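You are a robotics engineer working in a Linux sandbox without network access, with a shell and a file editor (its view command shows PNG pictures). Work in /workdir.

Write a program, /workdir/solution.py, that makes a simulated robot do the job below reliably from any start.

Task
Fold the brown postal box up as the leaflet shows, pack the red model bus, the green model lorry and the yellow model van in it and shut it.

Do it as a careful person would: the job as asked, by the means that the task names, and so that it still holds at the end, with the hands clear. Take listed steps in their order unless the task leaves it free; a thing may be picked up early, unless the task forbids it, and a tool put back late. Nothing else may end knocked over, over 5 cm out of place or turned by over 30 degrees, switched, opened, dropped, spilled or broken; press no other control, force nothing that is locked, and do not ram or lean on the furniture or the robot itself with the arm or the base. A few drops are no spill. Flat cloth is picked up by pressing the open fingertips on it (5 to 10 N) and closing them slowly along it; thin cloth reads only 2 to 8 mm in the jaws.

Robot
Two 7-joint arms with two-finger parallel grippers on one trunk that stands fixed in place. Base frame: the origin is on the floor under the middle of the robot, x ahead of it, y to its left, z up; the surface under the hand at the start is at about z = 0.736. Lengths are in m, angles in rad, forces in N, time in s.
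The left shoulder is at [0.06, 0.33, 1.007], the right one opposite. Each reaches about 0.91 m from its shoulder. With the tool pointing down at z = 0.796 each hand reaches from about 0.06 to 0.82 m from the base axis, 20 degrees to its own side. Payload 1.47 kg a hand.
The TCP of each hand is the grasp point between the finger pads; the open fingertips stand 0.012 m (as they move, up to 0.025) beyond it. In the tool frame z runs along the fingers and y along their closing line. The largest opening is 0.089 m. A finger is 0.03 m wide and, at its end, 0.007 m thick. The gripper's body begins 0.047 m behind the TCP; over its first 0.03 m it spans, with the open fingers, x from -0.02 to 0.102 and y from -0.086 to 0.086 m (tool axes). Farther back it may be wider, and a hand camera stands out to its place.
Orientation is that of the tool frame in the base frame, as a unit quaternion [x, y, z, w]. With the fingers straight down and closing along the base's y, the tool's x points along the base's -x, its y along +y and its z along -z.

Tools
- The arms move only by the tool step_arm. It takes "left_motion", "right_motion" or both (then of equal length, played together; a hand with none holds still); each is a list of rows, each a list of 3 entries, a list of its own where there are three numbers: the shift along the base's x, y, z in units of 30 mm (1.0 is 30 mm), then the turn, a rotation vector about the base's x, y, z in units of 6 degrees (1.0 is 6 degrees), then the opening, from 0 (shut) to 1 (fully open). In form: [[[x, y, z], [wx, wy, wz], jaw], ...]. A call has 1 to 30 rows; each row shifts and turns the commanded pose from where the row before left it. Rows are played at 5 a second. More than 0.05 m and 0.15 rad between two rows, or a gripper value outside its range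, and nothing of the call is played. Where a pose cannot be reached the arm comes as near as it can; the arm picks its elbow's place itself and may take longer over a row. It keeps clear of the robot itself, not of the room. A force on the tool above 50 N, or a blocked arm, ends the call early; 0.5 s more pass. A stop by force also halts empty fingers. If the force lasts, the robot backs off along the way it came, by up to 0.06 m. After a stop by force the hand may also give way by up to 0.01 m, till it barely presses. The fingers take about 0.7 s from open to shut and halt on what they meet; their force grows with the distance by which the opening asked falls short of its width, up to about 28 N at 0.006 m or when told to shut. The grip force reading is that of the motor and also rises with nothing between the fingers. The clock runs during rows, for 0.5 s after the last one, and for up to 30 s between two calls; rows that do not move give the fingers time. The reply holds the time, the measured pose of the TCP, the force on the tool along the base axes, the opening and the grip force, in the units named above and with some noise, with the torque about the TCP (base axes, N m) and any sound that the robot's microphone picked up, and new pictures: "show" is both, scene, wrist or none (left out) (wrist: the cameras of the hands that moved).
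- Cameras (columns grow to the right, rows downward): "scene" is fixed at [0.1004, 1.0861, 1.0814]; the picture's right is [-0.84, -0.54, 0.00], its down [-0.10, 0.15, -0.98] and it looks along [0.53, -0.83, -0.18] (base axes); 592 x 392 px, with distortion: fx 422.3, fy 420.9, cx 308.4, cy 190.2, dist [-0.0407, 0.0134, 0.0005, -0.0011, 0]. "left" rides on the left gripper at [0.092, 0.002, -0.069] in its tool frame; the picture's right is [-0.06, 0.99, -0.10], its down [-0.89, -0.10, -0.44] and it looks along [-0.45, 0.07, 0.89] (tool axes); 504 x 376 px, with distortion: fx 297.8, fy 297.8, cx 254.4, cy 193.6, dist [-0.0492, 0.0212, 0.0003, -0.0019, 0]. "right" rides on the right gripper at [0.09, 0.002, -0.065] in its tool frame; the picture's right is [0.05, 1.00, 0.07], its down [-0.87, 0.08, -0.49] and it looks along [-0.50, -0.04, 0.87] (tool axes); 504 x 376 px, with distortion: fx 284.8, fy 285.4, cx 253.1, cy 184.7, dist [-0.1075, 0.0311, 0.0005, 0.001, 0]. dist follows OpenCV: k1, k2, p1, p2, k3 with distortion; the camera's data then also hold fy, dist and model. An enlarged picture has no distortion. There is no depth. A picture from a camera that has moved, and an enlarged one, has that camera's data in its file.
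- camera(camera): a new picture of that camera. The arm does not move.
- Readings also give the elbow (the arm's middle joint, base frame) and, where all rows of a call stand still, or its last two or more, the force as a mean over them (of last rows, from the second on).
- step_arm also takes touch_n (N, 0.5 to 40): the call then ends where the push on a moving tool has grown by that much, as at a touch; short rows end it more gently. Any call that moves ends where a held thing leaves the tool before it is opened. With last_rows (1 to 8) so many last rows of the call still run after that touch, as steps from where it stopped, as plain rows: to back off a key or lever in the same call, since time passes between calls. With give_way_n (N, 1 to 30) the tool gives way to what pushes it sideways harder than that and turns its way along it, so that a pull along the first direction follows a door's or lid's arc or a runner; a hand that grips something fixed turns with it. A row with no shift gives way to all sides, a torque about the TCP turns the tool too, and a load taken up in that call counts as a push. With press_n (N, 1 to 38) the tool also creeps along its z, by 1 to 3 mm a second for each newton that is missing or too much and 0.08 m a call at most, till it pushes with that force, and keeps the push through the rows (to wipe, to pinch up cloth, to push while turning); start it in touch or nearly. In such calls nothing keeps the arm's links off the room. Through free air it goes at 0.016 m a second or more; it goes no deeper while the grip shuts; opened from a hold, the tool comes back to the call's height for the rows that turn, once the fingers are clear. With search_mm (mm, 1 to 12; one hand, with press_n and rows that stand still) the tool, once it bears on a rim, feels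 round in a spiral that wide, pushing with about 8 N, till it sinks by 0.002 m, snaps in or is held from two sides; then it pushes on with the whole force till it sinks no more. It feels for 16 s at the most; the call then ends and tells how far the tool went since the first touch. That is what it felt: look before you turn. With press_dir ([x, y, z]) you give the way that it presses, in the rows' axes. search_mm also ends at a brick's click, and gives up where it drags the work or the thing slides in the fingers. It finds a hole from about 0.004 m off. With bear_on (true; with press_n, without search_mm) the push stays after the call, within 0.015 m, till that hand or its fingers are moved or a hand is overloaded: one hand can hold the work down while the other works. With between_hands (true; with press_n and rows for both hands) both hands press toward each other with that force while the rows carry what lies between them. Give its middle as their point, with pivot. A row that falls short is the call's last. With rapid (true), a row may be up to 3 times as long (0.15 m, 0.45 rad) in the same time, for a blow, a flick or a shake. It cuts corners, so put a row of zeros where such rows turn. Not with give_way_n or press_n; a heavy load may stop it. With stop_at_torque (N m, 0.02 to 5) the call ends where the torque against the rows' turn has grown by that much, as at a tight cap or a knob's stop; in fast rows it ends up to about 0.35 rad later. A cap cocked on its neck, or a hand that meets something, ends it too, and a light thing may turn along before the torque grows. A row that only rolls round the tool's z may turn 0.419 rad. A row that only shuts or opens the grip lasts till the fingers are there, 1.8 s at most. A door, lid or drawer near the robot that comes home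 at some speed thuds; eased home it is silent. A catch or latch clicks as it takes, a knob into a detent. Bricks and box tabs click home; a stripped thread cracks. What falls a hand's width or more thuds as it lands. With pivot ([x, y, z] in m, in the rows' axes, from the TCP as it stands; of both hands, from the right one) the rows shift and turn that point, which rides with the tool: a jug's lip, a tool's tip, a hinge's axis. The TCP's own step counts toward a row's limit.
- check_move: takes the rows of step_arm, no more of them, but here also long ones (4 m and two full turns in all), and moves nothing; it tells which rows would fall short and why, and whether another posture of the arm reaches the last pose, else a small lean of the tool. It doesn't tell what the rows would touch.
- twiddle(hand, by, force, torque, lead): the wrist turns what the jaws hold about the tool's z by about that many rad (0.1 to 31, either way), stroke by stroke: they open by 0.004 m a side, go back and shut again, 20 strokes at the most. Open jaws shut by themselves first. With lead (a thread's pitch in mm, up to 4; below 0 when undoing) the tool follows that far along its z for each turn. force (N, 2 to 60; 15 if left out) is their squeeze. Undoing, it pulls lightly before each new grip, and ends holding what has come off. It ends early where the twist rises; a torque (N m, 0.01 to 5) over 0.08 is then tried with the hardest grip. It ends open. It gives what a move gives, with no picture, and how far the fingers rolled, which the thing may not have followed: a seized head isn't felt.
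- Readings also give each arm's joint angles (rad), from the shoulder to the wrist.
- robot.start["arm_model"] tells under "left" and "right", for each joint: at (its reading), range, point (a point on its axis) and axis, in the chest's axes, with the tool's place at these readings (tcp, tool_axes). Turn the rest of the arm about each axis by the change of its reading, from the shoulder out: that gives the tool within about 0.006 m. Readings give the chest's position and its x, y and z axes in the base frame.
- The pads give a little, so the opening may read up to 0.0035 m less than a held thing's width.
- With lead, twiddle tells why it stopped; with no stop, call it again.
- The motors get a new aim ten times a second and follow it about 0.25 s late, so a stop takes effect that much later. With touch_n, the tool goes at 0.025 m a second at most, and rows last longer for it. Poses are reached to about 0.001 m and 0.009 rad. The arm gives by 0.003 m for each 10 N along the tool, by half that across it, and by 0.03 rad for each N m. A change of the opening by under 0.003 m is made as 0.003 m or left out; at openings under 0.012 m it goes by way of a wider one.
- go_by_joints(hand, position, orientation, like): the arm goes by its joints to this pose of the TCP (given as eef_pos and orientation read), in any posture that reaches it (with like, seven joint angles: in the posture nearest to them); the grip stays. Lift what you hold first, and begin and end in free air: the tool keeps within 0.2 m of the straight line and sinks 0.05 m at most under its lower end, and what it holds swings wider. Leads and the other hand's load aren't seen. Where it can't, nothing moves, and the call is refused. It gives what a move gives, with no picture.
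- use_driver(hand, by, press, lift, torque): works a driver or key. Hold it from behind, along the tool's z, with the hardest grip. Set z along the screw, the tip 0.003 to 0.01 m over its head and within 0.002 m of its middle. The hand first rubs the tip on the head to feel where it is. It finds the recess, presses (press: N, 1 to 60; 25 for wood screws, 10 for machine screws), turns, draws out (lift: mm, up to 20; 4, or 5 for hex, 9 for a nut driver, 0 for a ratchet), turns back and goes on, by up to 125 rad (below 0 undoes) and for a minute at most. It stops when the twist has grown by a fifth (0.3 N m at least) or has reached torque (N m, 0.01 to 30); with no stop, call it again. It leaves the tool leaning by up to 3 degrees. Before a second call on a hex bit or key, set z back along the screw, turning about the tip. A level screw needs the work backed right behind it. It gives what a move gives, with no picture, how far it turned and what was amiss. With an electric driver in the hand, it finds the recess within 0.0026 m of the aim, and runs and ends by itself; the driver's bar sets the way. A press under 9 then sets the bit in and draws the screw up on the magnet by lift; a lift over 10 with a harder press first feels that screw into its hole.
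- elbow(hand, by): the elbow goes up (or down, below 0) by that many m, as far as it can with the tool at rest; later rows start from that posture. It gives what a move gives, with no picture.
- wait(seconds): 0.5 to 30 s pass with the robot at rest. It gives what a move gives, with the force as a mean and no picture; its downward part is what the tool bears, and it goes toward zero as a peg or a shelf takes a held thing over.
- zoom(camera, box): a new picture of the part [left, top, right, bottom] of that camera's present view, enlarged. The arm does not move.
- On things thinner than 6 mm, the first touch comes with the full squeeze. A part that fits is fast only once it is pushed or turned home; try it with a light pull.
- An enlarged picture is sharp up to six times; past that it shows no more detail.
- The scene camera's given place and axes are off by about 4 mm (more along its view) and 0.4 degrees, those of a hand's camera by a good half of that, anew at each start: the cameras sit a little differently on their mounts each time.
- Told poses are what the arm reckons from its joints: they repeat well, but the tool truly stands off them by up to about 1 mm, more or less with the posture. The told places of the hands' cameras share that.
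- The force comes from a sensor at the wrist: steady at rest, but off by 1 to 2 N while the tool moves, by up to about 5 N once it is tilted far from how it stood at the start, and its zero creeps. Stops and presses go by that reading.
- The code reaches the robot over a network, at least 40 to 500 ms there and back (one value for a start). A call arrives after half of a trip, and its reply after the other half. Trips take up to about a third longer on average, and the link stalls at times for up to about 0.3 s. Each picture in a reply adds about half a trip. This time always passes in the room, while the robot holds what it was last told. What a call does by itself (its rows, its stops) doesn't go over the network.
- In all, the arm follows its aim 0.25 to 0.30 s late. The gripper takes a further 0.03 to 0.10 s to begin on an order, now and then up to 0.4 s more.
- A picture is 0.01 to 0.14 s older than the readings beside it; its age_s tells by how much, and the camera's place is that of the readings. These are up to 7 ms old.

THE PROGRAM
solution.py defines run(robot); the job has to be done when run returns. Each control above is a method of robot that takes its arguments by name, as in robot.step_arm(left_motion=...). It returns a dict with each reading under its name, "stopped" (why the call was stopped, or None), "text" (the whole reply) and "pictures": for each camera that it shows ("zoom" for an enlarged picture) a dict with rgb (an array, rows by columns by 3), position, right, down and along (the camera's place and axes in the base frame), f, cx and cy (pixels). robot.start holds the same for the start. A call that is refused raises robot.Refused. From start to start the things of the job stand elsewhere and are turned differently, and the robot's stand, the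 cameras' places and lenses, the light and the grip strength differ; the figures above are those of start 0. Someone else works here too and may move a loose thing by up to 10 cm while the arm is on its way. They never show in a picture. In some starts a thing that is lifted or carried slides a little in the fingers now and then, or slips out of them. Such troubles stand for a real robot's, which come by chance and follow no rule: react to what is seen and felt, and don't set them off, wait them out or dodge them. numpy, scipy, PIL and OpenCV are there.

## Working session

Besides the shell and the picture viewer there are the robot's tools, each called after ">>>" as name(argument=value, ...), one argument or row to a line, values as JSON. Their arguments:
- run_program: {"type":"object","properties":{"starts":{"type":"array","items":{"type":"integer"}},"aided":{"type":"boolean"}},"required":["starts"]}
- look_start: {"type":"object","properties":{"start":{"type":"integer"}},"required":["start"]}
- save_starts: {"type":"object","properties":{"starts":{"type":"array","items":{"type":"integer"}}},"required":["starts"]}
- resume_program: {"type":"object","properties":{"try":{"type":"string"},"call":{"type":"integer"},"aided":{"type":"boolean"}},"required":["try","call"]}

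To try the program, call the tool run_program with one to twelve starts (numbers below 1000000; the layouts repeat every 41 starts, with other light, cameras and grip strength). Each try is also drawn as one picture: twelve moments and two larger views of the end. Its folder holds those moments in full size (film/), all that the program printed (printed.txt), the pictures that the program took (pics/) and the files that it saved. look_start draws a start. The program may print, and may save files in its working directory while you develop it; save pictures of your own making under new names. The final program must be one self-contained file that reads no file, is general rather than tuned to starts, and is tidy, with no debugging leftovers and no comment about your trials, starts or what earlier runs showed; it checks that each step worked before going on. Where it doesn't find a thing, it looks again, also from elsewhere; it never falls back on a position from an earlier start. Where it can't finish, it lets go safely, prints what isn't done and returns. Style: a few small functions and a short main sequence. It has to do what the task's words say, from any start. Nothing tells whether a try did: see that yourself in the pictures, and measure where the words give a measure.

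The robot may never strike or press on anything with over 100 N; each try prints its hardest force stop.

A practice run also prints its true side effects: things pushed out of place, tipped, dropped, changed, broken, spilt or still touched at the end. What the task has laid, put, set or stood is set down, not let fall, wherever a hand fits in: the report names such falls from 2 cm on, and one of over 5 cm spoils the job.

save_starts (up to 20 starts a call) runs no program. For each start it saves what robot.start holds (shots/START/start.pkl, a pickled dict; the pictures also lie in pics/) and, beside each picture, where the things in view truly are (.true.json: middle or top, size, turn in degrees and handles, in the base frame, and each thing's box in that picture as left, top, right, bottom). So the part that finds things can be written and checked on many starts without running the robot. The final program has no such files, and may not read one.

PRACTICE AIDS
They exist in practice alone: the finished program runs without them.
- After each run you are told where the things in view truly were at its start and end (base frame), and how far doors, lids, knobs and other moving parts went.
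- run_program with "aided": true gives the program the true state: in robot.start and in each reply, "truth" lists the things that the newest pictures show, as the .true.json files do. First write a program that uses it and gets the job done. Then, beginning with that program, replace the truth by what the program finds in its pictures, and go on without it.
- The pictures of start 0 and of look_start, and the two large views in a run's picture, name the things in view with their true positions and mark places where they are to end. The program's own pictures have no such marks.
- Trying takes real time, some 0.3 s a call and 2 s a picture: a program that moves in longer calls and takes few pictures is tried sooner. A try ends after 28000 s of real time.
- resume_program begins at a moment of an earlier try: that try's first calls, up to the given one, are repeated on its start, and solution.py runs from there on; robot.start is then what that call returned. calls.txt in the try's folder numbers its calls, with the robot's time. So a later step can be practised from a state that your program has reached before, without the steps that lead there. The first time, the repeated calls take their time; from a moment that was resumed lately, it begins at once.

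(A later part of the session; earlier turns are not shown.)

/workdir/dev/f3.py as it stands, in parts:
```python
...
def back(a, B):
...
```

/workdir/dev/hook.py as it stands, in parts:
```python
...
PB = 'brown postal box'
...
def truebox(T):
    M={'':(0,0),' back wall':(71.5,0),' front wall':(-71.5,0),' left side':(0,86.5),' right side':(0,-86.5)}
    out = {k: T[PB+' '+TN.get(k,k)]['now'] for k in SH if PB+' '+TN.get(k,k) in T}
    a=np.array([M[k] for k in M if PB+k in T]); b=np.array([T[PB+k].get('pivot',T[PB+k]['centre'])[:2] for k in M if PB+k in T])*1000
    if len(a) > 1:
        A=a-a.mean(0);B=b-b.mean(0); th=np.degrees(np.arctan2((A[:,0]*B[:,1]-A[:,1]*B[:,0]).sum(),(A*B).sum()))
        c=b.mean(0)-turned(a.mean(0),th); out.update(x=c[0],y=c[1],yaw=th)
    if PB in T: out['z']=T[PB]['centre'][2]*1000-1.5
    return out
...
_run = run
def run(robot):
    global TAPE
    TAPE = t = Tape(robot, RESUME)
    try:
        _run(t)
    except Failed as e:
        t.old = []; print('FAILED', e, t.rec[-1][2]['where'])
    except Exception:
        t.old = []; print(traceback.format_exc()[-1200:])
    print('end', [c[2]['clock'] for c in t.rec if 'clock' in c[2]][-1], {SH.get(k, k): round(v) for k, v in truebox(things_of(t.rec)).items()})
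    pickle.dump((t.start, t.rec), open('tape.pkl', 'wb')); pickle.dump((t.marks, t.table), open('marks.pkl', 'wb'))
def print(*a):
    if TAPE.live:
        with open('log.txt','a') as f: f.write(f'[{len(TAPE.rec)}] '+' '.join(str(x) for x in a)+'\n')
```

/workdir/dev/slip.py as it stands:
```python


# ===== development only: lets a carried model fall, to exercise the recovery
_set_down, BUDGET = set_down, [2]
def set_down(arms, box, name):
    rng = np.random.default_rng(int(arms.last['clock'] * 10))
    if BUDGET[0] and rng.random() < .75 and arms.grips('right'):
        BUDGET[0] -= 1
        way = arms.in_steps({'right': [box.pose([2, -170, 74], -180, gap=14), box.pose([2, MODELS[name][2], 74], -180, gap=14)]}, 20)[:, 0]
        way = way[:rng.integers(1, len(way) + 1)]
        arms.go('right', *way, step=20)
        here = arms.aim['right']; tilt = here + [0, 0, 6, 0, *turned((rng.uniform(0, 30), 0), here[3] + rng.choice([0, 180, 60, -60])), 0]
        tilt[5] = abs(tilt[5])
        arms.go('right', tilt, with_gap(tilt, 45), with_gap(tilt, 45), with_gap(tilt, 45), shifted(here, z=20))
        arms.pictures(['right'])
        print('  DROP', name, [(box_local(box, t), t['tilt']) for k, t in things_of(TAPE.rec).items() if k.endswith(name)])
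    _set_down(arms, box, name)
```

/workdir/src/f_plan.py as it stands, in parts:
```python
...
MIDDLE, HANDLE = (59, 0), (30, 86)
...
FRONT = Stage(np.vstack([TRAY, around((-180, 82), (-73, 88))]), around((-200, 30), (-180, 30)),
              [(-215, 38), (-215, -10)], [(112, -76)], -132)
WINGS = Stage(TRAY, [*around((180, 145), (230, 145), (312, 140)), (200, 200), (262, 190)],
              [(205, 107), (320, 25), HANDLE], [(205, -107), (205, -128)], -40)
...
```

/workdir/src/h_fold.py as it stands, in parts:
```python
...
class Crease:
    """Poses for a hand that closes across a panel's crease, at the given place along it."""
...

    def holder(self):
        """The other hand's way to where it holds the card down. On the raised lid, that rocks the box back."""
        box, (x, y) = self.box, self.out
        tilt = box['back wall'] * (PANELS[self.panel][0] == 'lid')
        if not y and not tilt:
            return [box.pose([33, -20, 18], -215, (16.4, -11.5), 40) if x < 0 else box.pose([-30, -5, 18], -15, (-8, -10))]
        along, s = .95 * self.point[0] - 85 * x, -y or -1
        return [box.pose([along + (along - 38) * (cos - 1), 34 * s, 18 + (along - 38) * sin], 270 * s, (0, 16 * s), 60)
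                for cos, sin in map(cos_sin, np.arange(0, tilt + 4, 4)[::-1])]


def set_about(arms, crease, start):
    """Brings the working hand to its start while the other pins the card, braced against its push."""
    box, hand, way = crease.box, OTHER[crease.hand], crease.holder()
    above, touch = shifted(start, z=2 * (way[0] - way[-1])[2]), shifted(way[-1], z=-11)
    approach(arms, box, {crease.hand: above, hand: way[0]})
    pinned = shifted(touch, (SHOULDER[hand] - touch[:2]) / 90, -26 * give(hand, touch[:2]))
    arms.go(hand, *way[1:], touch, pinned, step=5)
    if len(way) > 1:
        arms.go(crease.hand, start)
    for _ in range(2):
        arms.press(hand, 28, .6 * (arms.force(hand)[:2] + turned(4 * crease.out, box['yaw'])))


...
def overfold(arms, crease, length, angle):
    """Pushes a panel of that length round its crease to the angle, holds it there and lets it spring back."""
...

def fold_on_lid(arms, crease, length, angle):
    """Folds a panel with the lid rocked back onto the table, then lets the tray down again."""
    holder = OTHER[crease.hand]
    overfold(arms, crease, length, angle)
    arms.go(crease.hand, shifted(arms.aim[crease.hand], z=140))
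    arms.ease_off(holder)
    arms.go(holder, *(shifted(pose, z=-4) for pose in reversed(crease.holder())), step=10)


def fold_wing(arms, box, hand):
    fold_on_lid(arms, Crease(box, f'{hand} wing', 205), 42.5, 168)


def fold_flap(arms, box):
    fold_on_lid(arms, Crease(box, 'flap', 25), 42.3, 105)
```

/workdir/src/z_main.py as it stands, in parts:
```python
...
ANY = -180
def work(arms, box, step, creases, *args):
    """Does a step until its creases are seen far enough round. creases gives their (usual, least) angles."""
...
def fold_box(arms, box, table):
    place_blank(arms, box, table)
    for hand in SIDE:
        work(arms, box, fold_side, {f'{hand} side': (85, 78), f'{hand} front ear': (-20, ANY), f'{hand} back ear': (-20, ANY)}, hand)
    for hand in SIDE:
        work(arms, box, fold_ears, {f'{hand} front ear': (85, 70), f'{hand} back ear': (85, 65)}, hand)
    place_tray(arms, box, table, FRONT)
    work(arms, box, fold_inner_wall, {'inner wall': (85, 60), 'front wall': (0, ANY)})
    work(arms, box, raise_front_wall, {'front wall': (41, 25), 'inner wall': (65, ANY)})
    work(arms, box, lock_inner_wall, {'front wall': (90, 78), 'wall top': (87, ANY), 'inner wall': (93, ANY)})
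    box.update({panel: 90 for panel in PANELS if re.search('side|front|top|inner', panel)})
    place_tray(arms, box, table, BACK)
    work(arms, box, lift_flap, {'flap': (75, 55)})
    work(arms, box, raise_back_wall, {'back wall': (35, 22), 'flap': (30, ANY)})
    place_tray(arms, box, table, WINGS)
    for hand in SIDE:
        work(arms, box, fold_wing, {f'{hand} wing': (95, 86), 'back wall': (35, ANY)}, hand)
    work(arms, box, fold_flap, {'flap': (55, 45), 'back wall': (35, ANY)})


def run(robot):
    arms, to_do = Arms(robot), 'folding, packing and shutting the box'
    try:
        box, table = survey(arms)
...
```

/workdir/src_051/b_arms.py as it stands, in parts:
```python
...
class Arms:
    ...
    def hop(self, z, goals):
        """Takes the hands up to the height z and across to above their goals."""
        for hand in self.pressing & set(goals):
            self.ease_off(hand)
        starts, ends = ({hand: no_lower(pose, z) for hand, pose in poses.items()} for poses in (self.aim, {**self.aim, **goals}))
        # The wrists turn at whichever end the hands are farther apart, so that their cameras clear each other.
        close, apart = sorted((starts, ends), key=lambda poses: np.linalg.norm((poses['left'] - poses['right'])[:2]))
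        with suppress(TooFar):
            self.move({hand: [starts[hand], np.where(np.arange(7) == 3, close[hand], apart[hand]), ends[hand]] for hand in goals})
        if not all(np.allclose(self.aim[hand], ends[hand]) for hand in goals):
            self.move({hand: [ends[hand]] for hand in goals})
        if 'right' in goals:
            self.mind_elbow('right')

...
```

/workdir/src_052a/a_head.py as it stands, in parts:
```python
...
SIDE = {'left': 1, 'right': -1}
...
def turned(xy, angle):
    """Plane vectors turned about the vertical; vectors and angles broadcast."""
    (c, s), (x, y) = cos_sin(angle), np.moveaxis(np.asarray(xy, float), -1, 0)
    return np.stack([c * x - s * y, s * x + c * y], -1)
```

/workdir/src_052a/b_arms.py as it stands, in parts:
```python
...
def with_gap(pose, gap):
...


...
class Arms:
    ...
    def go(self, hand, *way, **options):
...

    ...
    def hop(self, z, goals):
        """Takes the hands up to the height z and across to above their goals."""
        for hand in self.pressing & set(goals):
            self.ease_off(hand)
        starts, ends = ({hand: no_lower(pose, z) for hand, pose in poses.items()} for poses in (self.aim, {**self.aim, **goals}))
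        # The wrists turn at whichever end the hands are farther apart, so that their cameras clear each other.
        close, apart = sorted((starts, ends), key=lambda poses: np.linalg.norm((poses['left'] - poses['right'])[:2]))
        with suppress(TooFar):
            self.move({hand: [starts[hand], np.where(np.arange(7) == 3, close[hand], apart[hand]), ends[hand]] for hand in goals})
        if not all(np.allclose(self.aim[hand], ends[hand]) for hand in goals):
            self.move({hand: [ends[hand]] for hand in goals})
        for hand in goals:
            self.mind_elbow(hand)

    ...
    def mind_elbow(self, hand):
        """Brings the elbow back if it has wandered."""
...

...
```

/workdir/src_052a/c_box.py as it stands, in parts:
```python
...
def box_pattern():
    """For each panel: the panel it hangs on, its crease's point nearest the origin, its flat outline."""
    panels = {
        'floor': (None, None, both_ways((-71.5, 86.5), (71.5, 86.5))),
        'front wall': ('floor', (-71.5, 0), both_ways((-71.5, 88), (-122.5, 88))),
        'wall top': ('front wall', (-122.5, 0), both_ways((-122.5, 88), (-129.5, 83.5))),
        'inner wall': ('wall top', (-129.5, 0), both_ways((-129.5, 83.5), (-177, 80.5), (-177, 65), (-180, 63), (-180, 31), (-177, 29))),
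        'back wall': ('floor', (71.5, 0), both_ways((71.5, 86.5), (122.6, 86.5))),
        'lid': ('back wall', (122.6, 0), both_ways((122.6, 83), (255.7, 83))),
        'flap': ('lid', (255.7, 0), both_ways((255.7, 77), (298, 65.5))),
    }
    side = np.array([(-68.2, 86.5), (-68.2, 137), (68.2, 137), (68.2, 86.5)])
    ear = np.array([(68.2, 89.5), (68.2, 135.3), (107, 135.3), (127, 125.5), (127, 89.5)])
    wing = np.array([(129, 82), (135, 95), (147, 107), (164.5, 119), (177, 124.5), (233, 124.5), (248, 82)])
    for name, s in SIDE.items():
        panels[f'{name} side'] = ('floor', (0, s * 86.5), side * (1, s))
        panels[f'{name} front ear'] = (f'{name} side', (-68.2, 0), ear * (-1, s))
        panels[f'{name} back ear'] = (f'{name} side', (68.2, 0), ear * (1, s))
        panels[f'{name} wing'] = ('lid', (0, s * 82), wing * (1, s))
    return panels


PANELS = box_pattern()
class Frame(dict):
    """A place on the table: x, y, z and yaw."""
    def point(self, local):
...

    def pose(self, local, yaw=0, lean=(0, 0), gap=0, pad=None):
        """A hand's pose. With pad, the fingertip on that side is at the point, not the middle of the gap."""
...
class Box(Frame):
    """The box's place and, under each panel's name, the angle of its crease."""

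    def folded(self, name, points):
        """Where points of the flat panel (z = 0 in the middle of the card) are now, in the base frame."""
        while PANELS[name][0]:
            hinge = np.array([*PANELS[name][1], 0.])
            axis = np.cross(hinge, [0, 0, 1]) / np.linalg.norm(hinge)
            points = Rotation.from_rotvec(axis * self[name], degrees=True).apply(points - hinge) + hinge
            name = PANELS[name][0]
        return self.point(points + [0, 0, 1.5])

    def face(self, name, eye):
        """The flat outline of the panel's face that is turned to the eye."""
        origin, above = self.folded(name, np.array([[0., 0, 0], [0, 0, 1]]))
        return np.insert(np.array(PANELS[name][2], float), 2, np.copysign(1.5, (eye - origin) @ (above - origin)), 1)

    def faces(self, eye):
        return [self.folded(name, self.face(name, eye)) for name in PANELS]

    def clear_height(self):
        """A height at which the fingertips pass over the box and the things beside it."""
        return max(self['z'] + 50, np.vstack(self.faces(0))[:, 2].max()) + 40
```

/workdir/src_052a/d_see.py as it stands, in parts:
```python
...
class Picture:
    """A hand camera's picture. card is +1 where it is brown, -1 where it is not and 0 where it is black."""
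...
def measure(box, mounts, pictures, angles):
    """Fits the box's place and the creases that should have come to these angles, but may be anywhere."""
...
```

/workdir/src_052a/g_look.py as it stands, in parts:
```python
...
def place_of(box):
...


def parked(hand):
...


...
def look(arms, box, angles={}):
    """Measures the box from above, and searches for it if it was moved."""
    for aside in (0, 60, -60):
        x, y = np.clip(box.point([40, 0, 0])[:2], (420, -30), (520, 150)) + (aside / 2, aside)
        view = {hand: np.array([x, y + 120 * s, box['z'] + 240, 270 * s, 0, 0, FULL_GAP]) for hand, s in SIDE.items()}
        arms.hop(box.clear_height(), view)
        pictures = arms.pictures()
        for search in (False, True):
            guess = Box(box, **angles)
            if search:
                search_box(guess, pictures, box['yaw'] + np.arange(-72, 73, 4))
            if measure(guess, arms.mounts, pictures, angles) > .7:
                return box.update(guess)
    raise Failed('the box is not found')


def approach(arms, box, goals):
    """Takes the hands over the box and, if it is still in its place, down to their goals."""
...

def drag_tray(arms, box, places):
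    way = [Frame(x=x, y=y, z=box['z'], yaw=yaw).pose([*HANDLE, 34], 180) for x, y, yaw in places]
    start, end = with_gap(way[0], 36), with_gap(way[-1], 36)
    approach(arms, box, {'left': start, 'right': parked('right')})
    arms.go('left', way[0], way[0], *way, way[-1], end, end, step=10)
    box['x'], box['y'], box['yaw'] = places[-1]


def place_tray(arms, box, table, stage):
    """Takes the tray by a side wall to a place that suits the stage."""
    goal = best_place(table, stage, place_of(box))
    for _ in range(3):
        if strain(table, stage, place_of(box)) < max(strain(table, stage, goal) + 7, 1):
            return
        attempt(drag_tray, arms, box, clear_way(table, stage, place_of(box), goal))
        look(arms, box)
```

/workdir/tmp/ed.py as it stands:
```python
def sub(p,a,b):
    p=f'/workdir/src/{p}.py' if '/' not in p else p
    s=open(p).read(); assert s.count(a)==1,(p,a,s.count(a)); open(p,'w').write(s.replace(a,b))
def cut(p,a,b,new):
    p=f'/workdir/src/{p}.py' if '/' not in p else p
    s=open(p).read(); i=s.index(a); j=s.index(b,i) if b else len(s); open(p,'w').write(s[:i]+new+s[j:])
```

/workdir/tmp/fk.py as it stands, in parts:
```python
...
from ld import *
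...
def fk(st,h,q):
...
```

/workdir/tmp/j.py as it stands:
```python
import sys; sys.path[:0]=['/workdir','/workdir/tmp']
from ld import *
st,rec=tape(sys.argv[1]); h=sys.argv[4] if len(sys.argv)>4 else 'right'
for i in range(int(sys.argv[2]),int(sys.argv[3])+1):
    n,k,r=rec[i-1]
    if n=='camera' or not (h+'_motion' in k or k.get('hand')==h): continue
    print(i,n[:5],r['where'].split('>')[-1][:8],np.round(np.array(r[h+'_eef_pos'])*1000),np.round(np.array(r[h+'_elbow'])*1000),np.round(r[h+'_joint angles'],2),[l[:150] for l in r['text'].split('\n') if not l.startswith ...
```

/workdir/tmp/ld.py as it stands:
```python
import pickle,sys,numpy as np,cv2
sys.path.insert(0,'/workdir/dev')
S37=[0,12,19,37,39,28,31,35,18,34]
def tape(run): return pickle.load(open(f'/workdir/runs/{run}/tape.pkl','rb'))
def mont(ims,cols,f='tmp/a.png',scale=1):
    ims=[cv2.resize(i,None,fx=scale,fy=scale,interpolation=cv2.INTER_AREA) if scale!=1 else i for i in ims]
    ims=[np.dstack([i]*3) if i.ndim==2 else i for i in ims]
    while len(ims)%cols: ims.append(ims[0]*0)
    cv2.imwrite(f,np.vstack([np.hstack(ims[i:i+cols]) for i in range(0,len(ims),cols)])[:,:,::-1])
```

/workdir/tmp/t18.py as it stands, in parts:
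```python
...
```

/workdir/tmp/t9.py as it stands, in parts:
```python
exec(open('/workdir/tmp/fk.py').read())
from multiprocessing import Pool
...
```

```bash
cd /workdir && cut -c1-150 runs/052_start125/log.txt | sed -n '1,32p' | grep -v "^.*A step"; python3 tmp/t18.py 052_start125 144 150 right; python3 tmp/t18.py 052_start125 242 249 right; python3 tmp/t18.py 052_start125 246 249 left;  python3 tmp/j.py 052_start125 186 220 left; cut -c1-150 runs/052_start41/log.txt | head -20;  python3 tmp/t18.py 052_start41 122 133 left
```

```text
[20] survey 1.00 dz -0.9 edge 196 at [457.  95. -39.]
[20] goal [392  92 -12] strain 69.0 20.0
[20]   slide [-3. -2.] 27
[31] look 1.00x4 at 451,75,-18 e -1.3,0.6,0.1
[31]   slide [-57.  22.] 6
[40] look 0.99x2 at 395,94,-13 e -1.0,1.2,-0.3
[40]   slide [-2. -2.] 1
[49] look 1.00x2 at 394,92,-13 e -1.3,0.7,0.0
[68] look 0.98x2 at 394,92,-13 e -0.8,0.4,0.2 LS 83/86
[87] look 0.98x2 at 394,92,-12 e -0.9,0.2,-0.0 RS 87/89
[107] look 0.99x2 at 395,93,-12 e -1.1,0.8,-0.0 LFE 73/82
[127] look 0.98x2 at 395,92,-13 e -1.1,0.1,0.1 LFE 73/82
[127] goal [404  52  -3] strain 77.0 3.0
[138] look 0.98x2 at 404,50,-3 e -0.8,0.7,-0.0 LFE 73/82
[149]    ! fold_box>work>attempt>fold_inner_wall>overfold>prise_up stopped in row 2 (right hand): the force on the tool passed its limit at 50 N (the 
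[153] look 0.98x2 at 410,49,-4 e -1.0,0.4,0.2 LFE 73/82 FW -3/0 IW 7/nan
[165]   ajar 9.9
[174] look 0.99x2 at 414,50,-4 e -0.6,0.4,0.2 LFE 73/82 FW -2/nan IW 82/83
[190] look 0.95x2 at 413,50,-4 e -0.6,0.7,0.1 LFE 73/82 FW 43/nan IW 64/67
[199]    ! fold_box>work>attempt>lock_inner_wall stopped in row 11 (left hand): the arm was blocked (arm near the robot's body); the commanded pose is
[206] look 0.93x2 at 436,46,-7 e -0.8,0.7,0.1 LFE 73/82 FW 21/48 WT 84/3 IW 100/68
[211]   glance 0.39 at 436,46,-7 e -0.8,0.7,0.1 LFE 73/82 FW 21/48 WT 84/3 IW 100/68
[223]    ! fold_box>work>attempt>lock_inner_wall heard: click, click
[229] look 0.78x2 at 437,46,-7 e -0.9,0.3,0.3 LFE 73/90 FW 87/89 WT 126/86 IW 95/93
[229] goal [348  36   0] strain 113.0 -5.0
[238] look 0.97x2 at 350,35,-0 e -0.7,0.2,0.2
[248]    ! fold_box>work>attempt>lift_flap>overfold>prise_up stopped in row 11 (right hand): the force on the tool passed its limit at 50 N (the readi
[254] look 0.95x2 at 349,35,0 e -1.0,0.8,0.0 FL 19/nan
[270] look 0.97x2 at 349,35,0 e -1.3,0.7,0.0 FL 76/nan
144 set_about 6 [ 33.5 -20.1   8.6] [-218.1   14.9  -12.5   42.4] F [-2.2 -1.9 22.5] None
145 set_about 3 [ 33.2 -21.    8.3] [-218.3   14.4  -12.9   43.3] F [-0.2 -1.1 26.9] None
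146 set_about 3 [ 33.  -21.2   8.1] [-218.3   14.2  -13.1   44.1] F [ 1.5 -1.2 27.5] None
150 look 4 [ 33.7 -20.9  37.4] [-218.6   14.1  -13.4   40.3] F [ 0.1 -0.2 -0.2] None
243 approach 3 [-30.7  -4.8  18.2] [-15.4  -8.   -9.8   0. ] F [ 0.1 -0.1  0.3] None
244 set_about 6 [-30.3  -4.5   5.2] [-15.4  -8.3 -10.6   0. ] F [ 0.   0.2 14.7] None
245 set_about 3 [-30.2  -4.4   4.8] [-15.2  -7.8 -10.7   0. ] F [-6.5 -6.3 30.9] None
246 set_about 3 [-30.2  -4.4   4.9] [-15.3  -8.3 -11.3   0. ] F [-3.8 -0.4 28.8] None
249 look 4 [-30.8  -5.   34.8] [-15.2  -8.1 -11.2   0. ] F [ 0.2 -0.3  0.1] None
247 prise_up 11 [274.5   1.5   5.5] [2.699e+02 4.800e+00 2.000e-01 4.770e+01] F [13.5 -2.3 -0.1] None
248 prise_up 11 [262.    1.4  32.4] [2.698e+02 5.100e+00 1.000e-01 4.410e+01] F [ 0.  -1.1 -0.2] stopped in row 11 (right hand): the force on the tool passed
188 step_ look [453. 168. 991.] [  61.  320. 1305.] [ 0.2  -0.17  0.18  2.15  0.03  1.16  1.93] ['stops so far: 1, the hardest at 50 N']
191 step_ approach [324.  96. 883.] [ -44.  337. 1286.] [ 0.33 -0.5   0.54  2.82  0.03  0.5   2.32] ['stops so far: 1, the hardest at 50 N']
192 go_by approach [324.  96. 883.] [ -53.  328. 1282.] [ 0.26 -0.52  0.62  2.82  0.12  0.5   2.26] ['stops so far: 1, the hardest at 50 N']
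195 step_ approach [323.  95. 803.] [  17.  277. 1297.] [-0.17 -0.26  1.03  2.88 -0.16  0.16  2.52] ['stops so far: 1, the hardest at 50 N']
199 step_ lock_inn [352.  93. 824.] [ -49.  219. 1261.] [-0.45 -0.56  1.4   2.95 -0.2  -0.12  2.74] ['stops so far: 2, the hardest at 50 N', "stopped in row 11 (left hand): the arm was blocked (arm near the robot's body); the commanded pose is now the measured one"]
200 step_ attempt [350.  95. 822.] [ -47.  221. 1262.] [-0.45 -0.55  1.39  2.95 -0.2  -0.11  2.73] ['stops so far: 2, the hardest at 50 N', "stopped in row 2 (left hand): the force on the tool changed by as much as was asked; the commanded pose now lies on the row's line, as far along as th"]
201 step_ attempt [355.  93. 822.] [ -46.  213. 1259.] [-0.5  -0.56  1.43  2.94 -0.2  -0.14  2.74] ['stops so far: 2, the hardest at 50 N']
204 step_ look [453. 168. 992.] [  61.  318. 1304.] [ 0.14 -0.16  0.23  2.14  0.04  1.17  1.92] ['stops so far: 2, the hardest at 50 N']
207 step_ approach [348.  95. 849.] [   5.  308. 1299.] [ 0.16 -0.32  0.63  2.8  -0.11  0.32  2.35] ['stops so far: 2, the hardest at 50 N']
208 go_by approach [348.  95. 849.] [  21.  324. 1302.] [ 0.37 -0.28  0.38  2.8  -0.31  0.34  2.49] ['stops so far: 2, the hardest at 50 N']
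211 step_ approach [348.  95. 804.] [  70.  301. 1303.] [ 0.11 -0.11  0.56  2.79 -0.71  0.2   2.82] ['stops so far: 2, the hardest at 50 N']
215 step_ lock_inn [385.  90. 796.] [ 139.  307. 1293.] [-0.21  0.13  0.83  2.52 -0.24  0.51  2.28] ['stops so far: 2, the hardest at 50 N']
216 step_ lock_inn [381.  91. 788.] [ 149.  309. 1290.] [-0.2   0.16  0.81  2.51 -0.25  0.52  2.29] ['stops so far: 2, the hardest at 50 N']
[19] survey 1.00 dz 0.0 edge 380 at [595. 170.   1.]
[19] goal [512 172   0] strain 88.0 -6.0
[19]   slide [-83.   0.] -1
[29] look 0.70x2 at 515,169,2 e 3.5,0.6,-0.0
[48] look 0.99x2 at 517,170,2 e -0.5,0.1,-0.1 LS 81/85
[67] look 0.99x2 at 518,170,2 e -0.6,0.3,0.3 RS 83/86
[87] look 0.99x2 at 518,171,2 e -0.0,0.6,-0.1
[109] look 0.98x2 at 518,170,2 e -0.3,0.2,-0.1
[109] goal [532 132  -3] strain 14.0 -4.0
[119] look 0.98x2 at 532,131,-3 e -0.4,0.6,-0.0
[131]   ajar 1.2
[132] A step was broken off: the inner wall jams.
[139] look 0.98x2 at 528,126,-3 e -0.3,0.3,-0.1 FW 2/0 IW 20/22
[155] look 0.99x2 at 528,126,-3 e -0.2,0.5,-0.3 FW 1/1 IW 82/85
[170] look 0.97x2 at 529,127,-3 e -0.0,0.5,-0.2 FW 36/41 IW 71/68
[187]    ! fold_box>work>attempt>lock_inner_wall heard: click, click
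[194] look 0.97x2 at 536,130,-4 e -0.5,0.1,0.1 LS 81/89 FW 88/89 WT 86/86 IW 95/93
[194] goal [440 148  21] strain 197.0 4.0
[202] look 0.92x2 at 441,149,21 e -0.3,0.3,0.1
[223] look 0.90x2 at 441,149,21 e -0.9,0.3,0.1 FL 74/nan
124 approach 3 [-163.1  -10.4   17.6] [266.8  -6.1   0.6  44. ] F [0.  0.  0.1] None
128 prise_up 11 [-154.1   -9.3    0.6] [ 2.668e+02 -5.100e+00  2.000e-01  4.560e+01] F [-15.    1.    6.5] None
129 prise_up 11 [-154.5   -7.9    9.5] [ 2.666e+02 -4.200e+00 -2.000e-01  4.110e+01] F [-2.7 -0.5  0.2] stopped in row 4 (left hand): the held thing left the tool; 
130 prise_up 8 [-128.9  -10.2   38.7] [266.7  -6.2   0.3  44. ] F [0.1 0.1 0.2] None
131 prise_up 7 [-158.3   -9.9    6.6] [266.9 -12.2   1.   44. ] F [0.  0.  0.1] None
132 overfold 21 [-134.6  -10.4   29.1] [266.3  13.   -1.2  34. ] F [-7.5  1.7  5.4] stopped in row 13 (left hand): the force on the tool changed
133 attempt 30 [-139.4  -10.5   28.9] [266.2  13.8  -1.5  26. ] F [-8.1  2.4  5.9] stopped in row 2 (left hand): the force on the tool changed 
```

```bash
cd /workdir && diff -rq src src_052a; cat > tmp/e1.py <<'E'
import sys; sys.path[:0]=['/workdir/tmp']
from ed import *
sub('b_arms',"""        for hand in goals:
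            self.mind_elbow(hand)""","""        if 'right' in goals:
            self.mind_elbow('right')""")
sub('g_look',"""        arms.hop(box.clear_height(), view)
""","""        arms.hop(box.clear_height(), view)
        arms.mind_elbow('left')
""")
sub('f_plan',"[(-215, 38), (-215, -10)]","[(-222, 55), (-215, -10)]")
sub('c_box',"'floor': (None, None,","'floor': (None, (71.5, 0),")
sub('c_box',"while PANELS[name][0]:","while name:")
sub('c_box','''the angle of its crease."""''','''the angle of its crease.

    The floor's angle is below 0 while the box is rocked back onto its lid.
    """''')
cut('h_fold','    def holder(self):','def set_about(','''    def holder(self):
        """The other hand's way to where it holds the card down. On the raised lid, that rocks the box back."""
        box, (x, y) = self.box, self.out
        raised = box['back wall'] and PANELS[self.panel][0] == 'lid'
        if x and not raised:
            return [box.pose([33, -20, 18], -215, (16.4, -11.5), 40) if x < 0 else box.pose([-30, -5, 18], -15, (-8, -10))]
        along, s, tilt = .95 * self.point[0] - 75 * x, -y or -1, raised * (box['back wall'] + box['floor'])
        return [box.pose([38 + (along - 38) * cos, 34 * s, 18 + (along - 38) * sin], 270 * s, (0, 16 * s), 60)
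                for cos, sin in map(cos_sin, [*np.arange(tilt, 5, -5), 0])]


''')
cut('h_fold','def fold_on_lid(',None,'''def fold_wing(arms, box, hand):
    overfold(arms, Crease(box, f'{hand} wing', 205), 42.5, 168)


def fold_flap(arms, box):
    overfold(arms, Crease(box, 'flap', 25), 42.3, 105)


def lower_tray(arms, box):
    """Rocks the box forward from its lid onto its floor."""
    def held(tilt):
        x, z = turned((HANDLE[0] - 71.5, 34), tilt)
        return box.pose([71.5 + x, HANDLE[1], z], 180, (-tilt - 11, 0))

    take_by_side(arms, box, [held(tilt) for tilt in np.linspace(box['floor'], 0, 12)])


''')
cut('g_look','def drag_tray(','def place_tray(','''def take_by_side(arms, box, way):
    start, end = with_gap(way[0], 36), with_gap(way[-1], 36)
    approach(arms, box, {'left': start, 'right': parked('right')})
    arms.go('left', way[0], way[0], *way, way[-1], end, end, step=10)


def drag_tray(arms, box, places):
    take_by_side(arms, box, [Frame(x=x, y=y, z=box['z'], yaw=yaw).pose([*HANDLE, 34], 180) for x, y, yaw in places])
    box['x'], box['y'], box['yaw'] = places[-1]


''')
cut('z_main',"    place_tray(arms, box, table, WINGS)","def run(","""    place_tray(arms, box, table, WINGS)
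    for hand in SIDE:
        work(arms, box, fold_wing, {f'{hand} wing': (95, 86), 'floor': (-35, ANY)}, hand)
    work(arms, box, fold_flap, {'flap': (55, 45), 'floor': (-35, ANY)})
    work(arms, box, lower_tray, {'floor': (0, -10), 'back wall': (35, ANY)})
    box['floor'] = 0


""")
E
python3 tmp/e1.py; python3 - <<'E'
import re
s=open('/workdir/dev/hook.py').read()
if 'tipped' not in s:
    s=s.replace("    if len(a) > 1:\n","""    tipped = PB in T and PB+' back wall' in T and T[PB]['centre'][2] > T[PB+' back wall']['centre'][2] + .015
    if tipped: a = a * [np.cos(np.radians(out['back wall'])), 1] + [71.5 * (1 - np.cos(np.radians(out['back wall']))), 0]
    out['floor'] = -out['back wall'] if tipped else 0
    if len(a) > 1:
""").replace("SH={","SH={'floor':'FLR',")
    open('/workdir/dev/hook.py','w').write(s)
E
cat > tmp/t23.py <<'E'
exec(open('/workdir/tmp/fk.py').read())
for r in (125,154,41,59):
    st,rec=tape(f'052_start{r}'); marks,_=pickle.load(open(f'/workdir/runs/052_start{r}/marks.pkl','rb'))
    m=[m for m in marks if m[0]=='look'][-1]; P=[Picture(k['camera'],x['pictures'][k['camera']]) for n,k,x in rec[m[4]:] if n=='camera'][:2]
    for ang in ({'left wing':95,'floor':-35},{'left wing':95,'floor':0,'back wall':35}):
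        b=Box(m[1]); q=measure(b,m[3],P,ang); print(r,round(q,2),(place_of(b)-place_of(m[1])).round(1),{k:round(b[k]) for k in ang},round(b['back wall']))
E
python3 tmp/t23.py; python3 tmp/t9.py | cut -d'|' -f1,3 | paste - - -; X=dev/slip.py ./mk2 0 && echo built
```

```text
Files src/f_plan.py and src_052a/f_plan.py differ
Files src/h_fold.py and src_052a/h_fold.py differ
Files src/z_main.py and src_052a/z_main.py differ
125 0.93 [ 2.  -0.7 -0.2] {'left wing': 93, 'floor': -33} 33
125 0.95 [ 1.7 -0.4 -0.2] {'left wing': 94, 'floor': -34, 'back wall': 34} 34
154 0.9 [ 2.1 -0.1 -0. ] {'left wing': 95, 'floor': -33} 34
154 0.94 [ 1.  -0.5  0.1] {'left wing': 96, 'floor': -35, 'back wall': 36} 36
41 0.97 [ 1.3  0.9 -0.2] {'left wing': 93, 'floor': -34} 34
41 0.98 [ 0.5  0.7 -0.2] {'left wing': 94, 'floor': -35, 'back wall': 35} 35
59 0.98 [ 2.1  0.1 -0.2] {'left wing': 94, 'floor': -33} 33
59 0.98 [ 1.3 -0.1 -0.2] {'left wing': 95, 'floor': -35, 'back wall': 35} 35
 0 | 532,124,0   c 93 a   1 r -9 	 1 | 528,180,-15 c 21 a -39 r-15 	 2 | 412,44,-3   c  5 a   5 r -2 
 3 | 528,172,-15 c 20 a -32 r-17 	 4 | 492,100,0   c 35 a  -1 r-18 	 5 | 452,76,3    c 20 a  -5 r-14 
 6 | 528,124,0   c 30 a  -1 r-13 	 7 | 512,132,0   c 30 a -17 r-16 	 8 | 512,132,0   c 35 a -17 r-16 
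 9 | 488,100,0   c 51 a  -3 r-15 	10 | 496,108,0   c 20 a  -5 r-16 	11 | 464,92,0    c  9 a  -9 r -3 
12 | 524,124,0   c 48 a  -3 r-16 	13 | 488,100,0   c 63 a  -3 r-15 	14 | 496,108,0   c 23 a  -5 r-16 
15 | 488,100,0   c 63 a  -3 r-15 	16 | 512,132,0   c 40 a -17 r-16 	17 | 512,132,0   c 44 a -17 r-16 
18 | 500,108,-3  c 21 a  -0 r-15 	19 | 524,132,-9  c 21 a  -3 r-21 	20 | 480,92,0    c 20 a  -0 r-15 
21 | 496,108,0   c 29 a  -5 r-16 	22 | 488,100,0   c 40 a  -3 r-15 	23 | 496,100,0   c 23 a   2 r-21 
24 | 516,132,0   c 53 a -14 r-18 	25 | 444,68,3    c 46 a  -3 r-16 	26 | 488,100,0   c 43 a  -3 r-15 
27 | 512,132,0   c 24 a -17 r-16 	28 | 488,100,0   c 23 a  -3 r-15 	29 | 512,132,0   c 38 a -17 r-16 
30 | 512,132,0   c 28 a -17 r-16 	31 | 512,132,0   c 48 a -17 r-16 	32 | 496,108,0   c 27 a  -5 r-16 
33 | 440,60,3    c 19 a   2 r-20 	34 | 488,100,0   c 27 a  -3 r-15 	35 | 508,124,0   c 23 a -12 r-17 
36 | 512,132,0   c 36 a -17 r-16 	37 | 420,52,3    c 45 a  -2 r-16 	38 | 484,92,0    c 14 a   2 r-18 
39 | 420,52,3    c  8 a  -2 r-16 		
built
```

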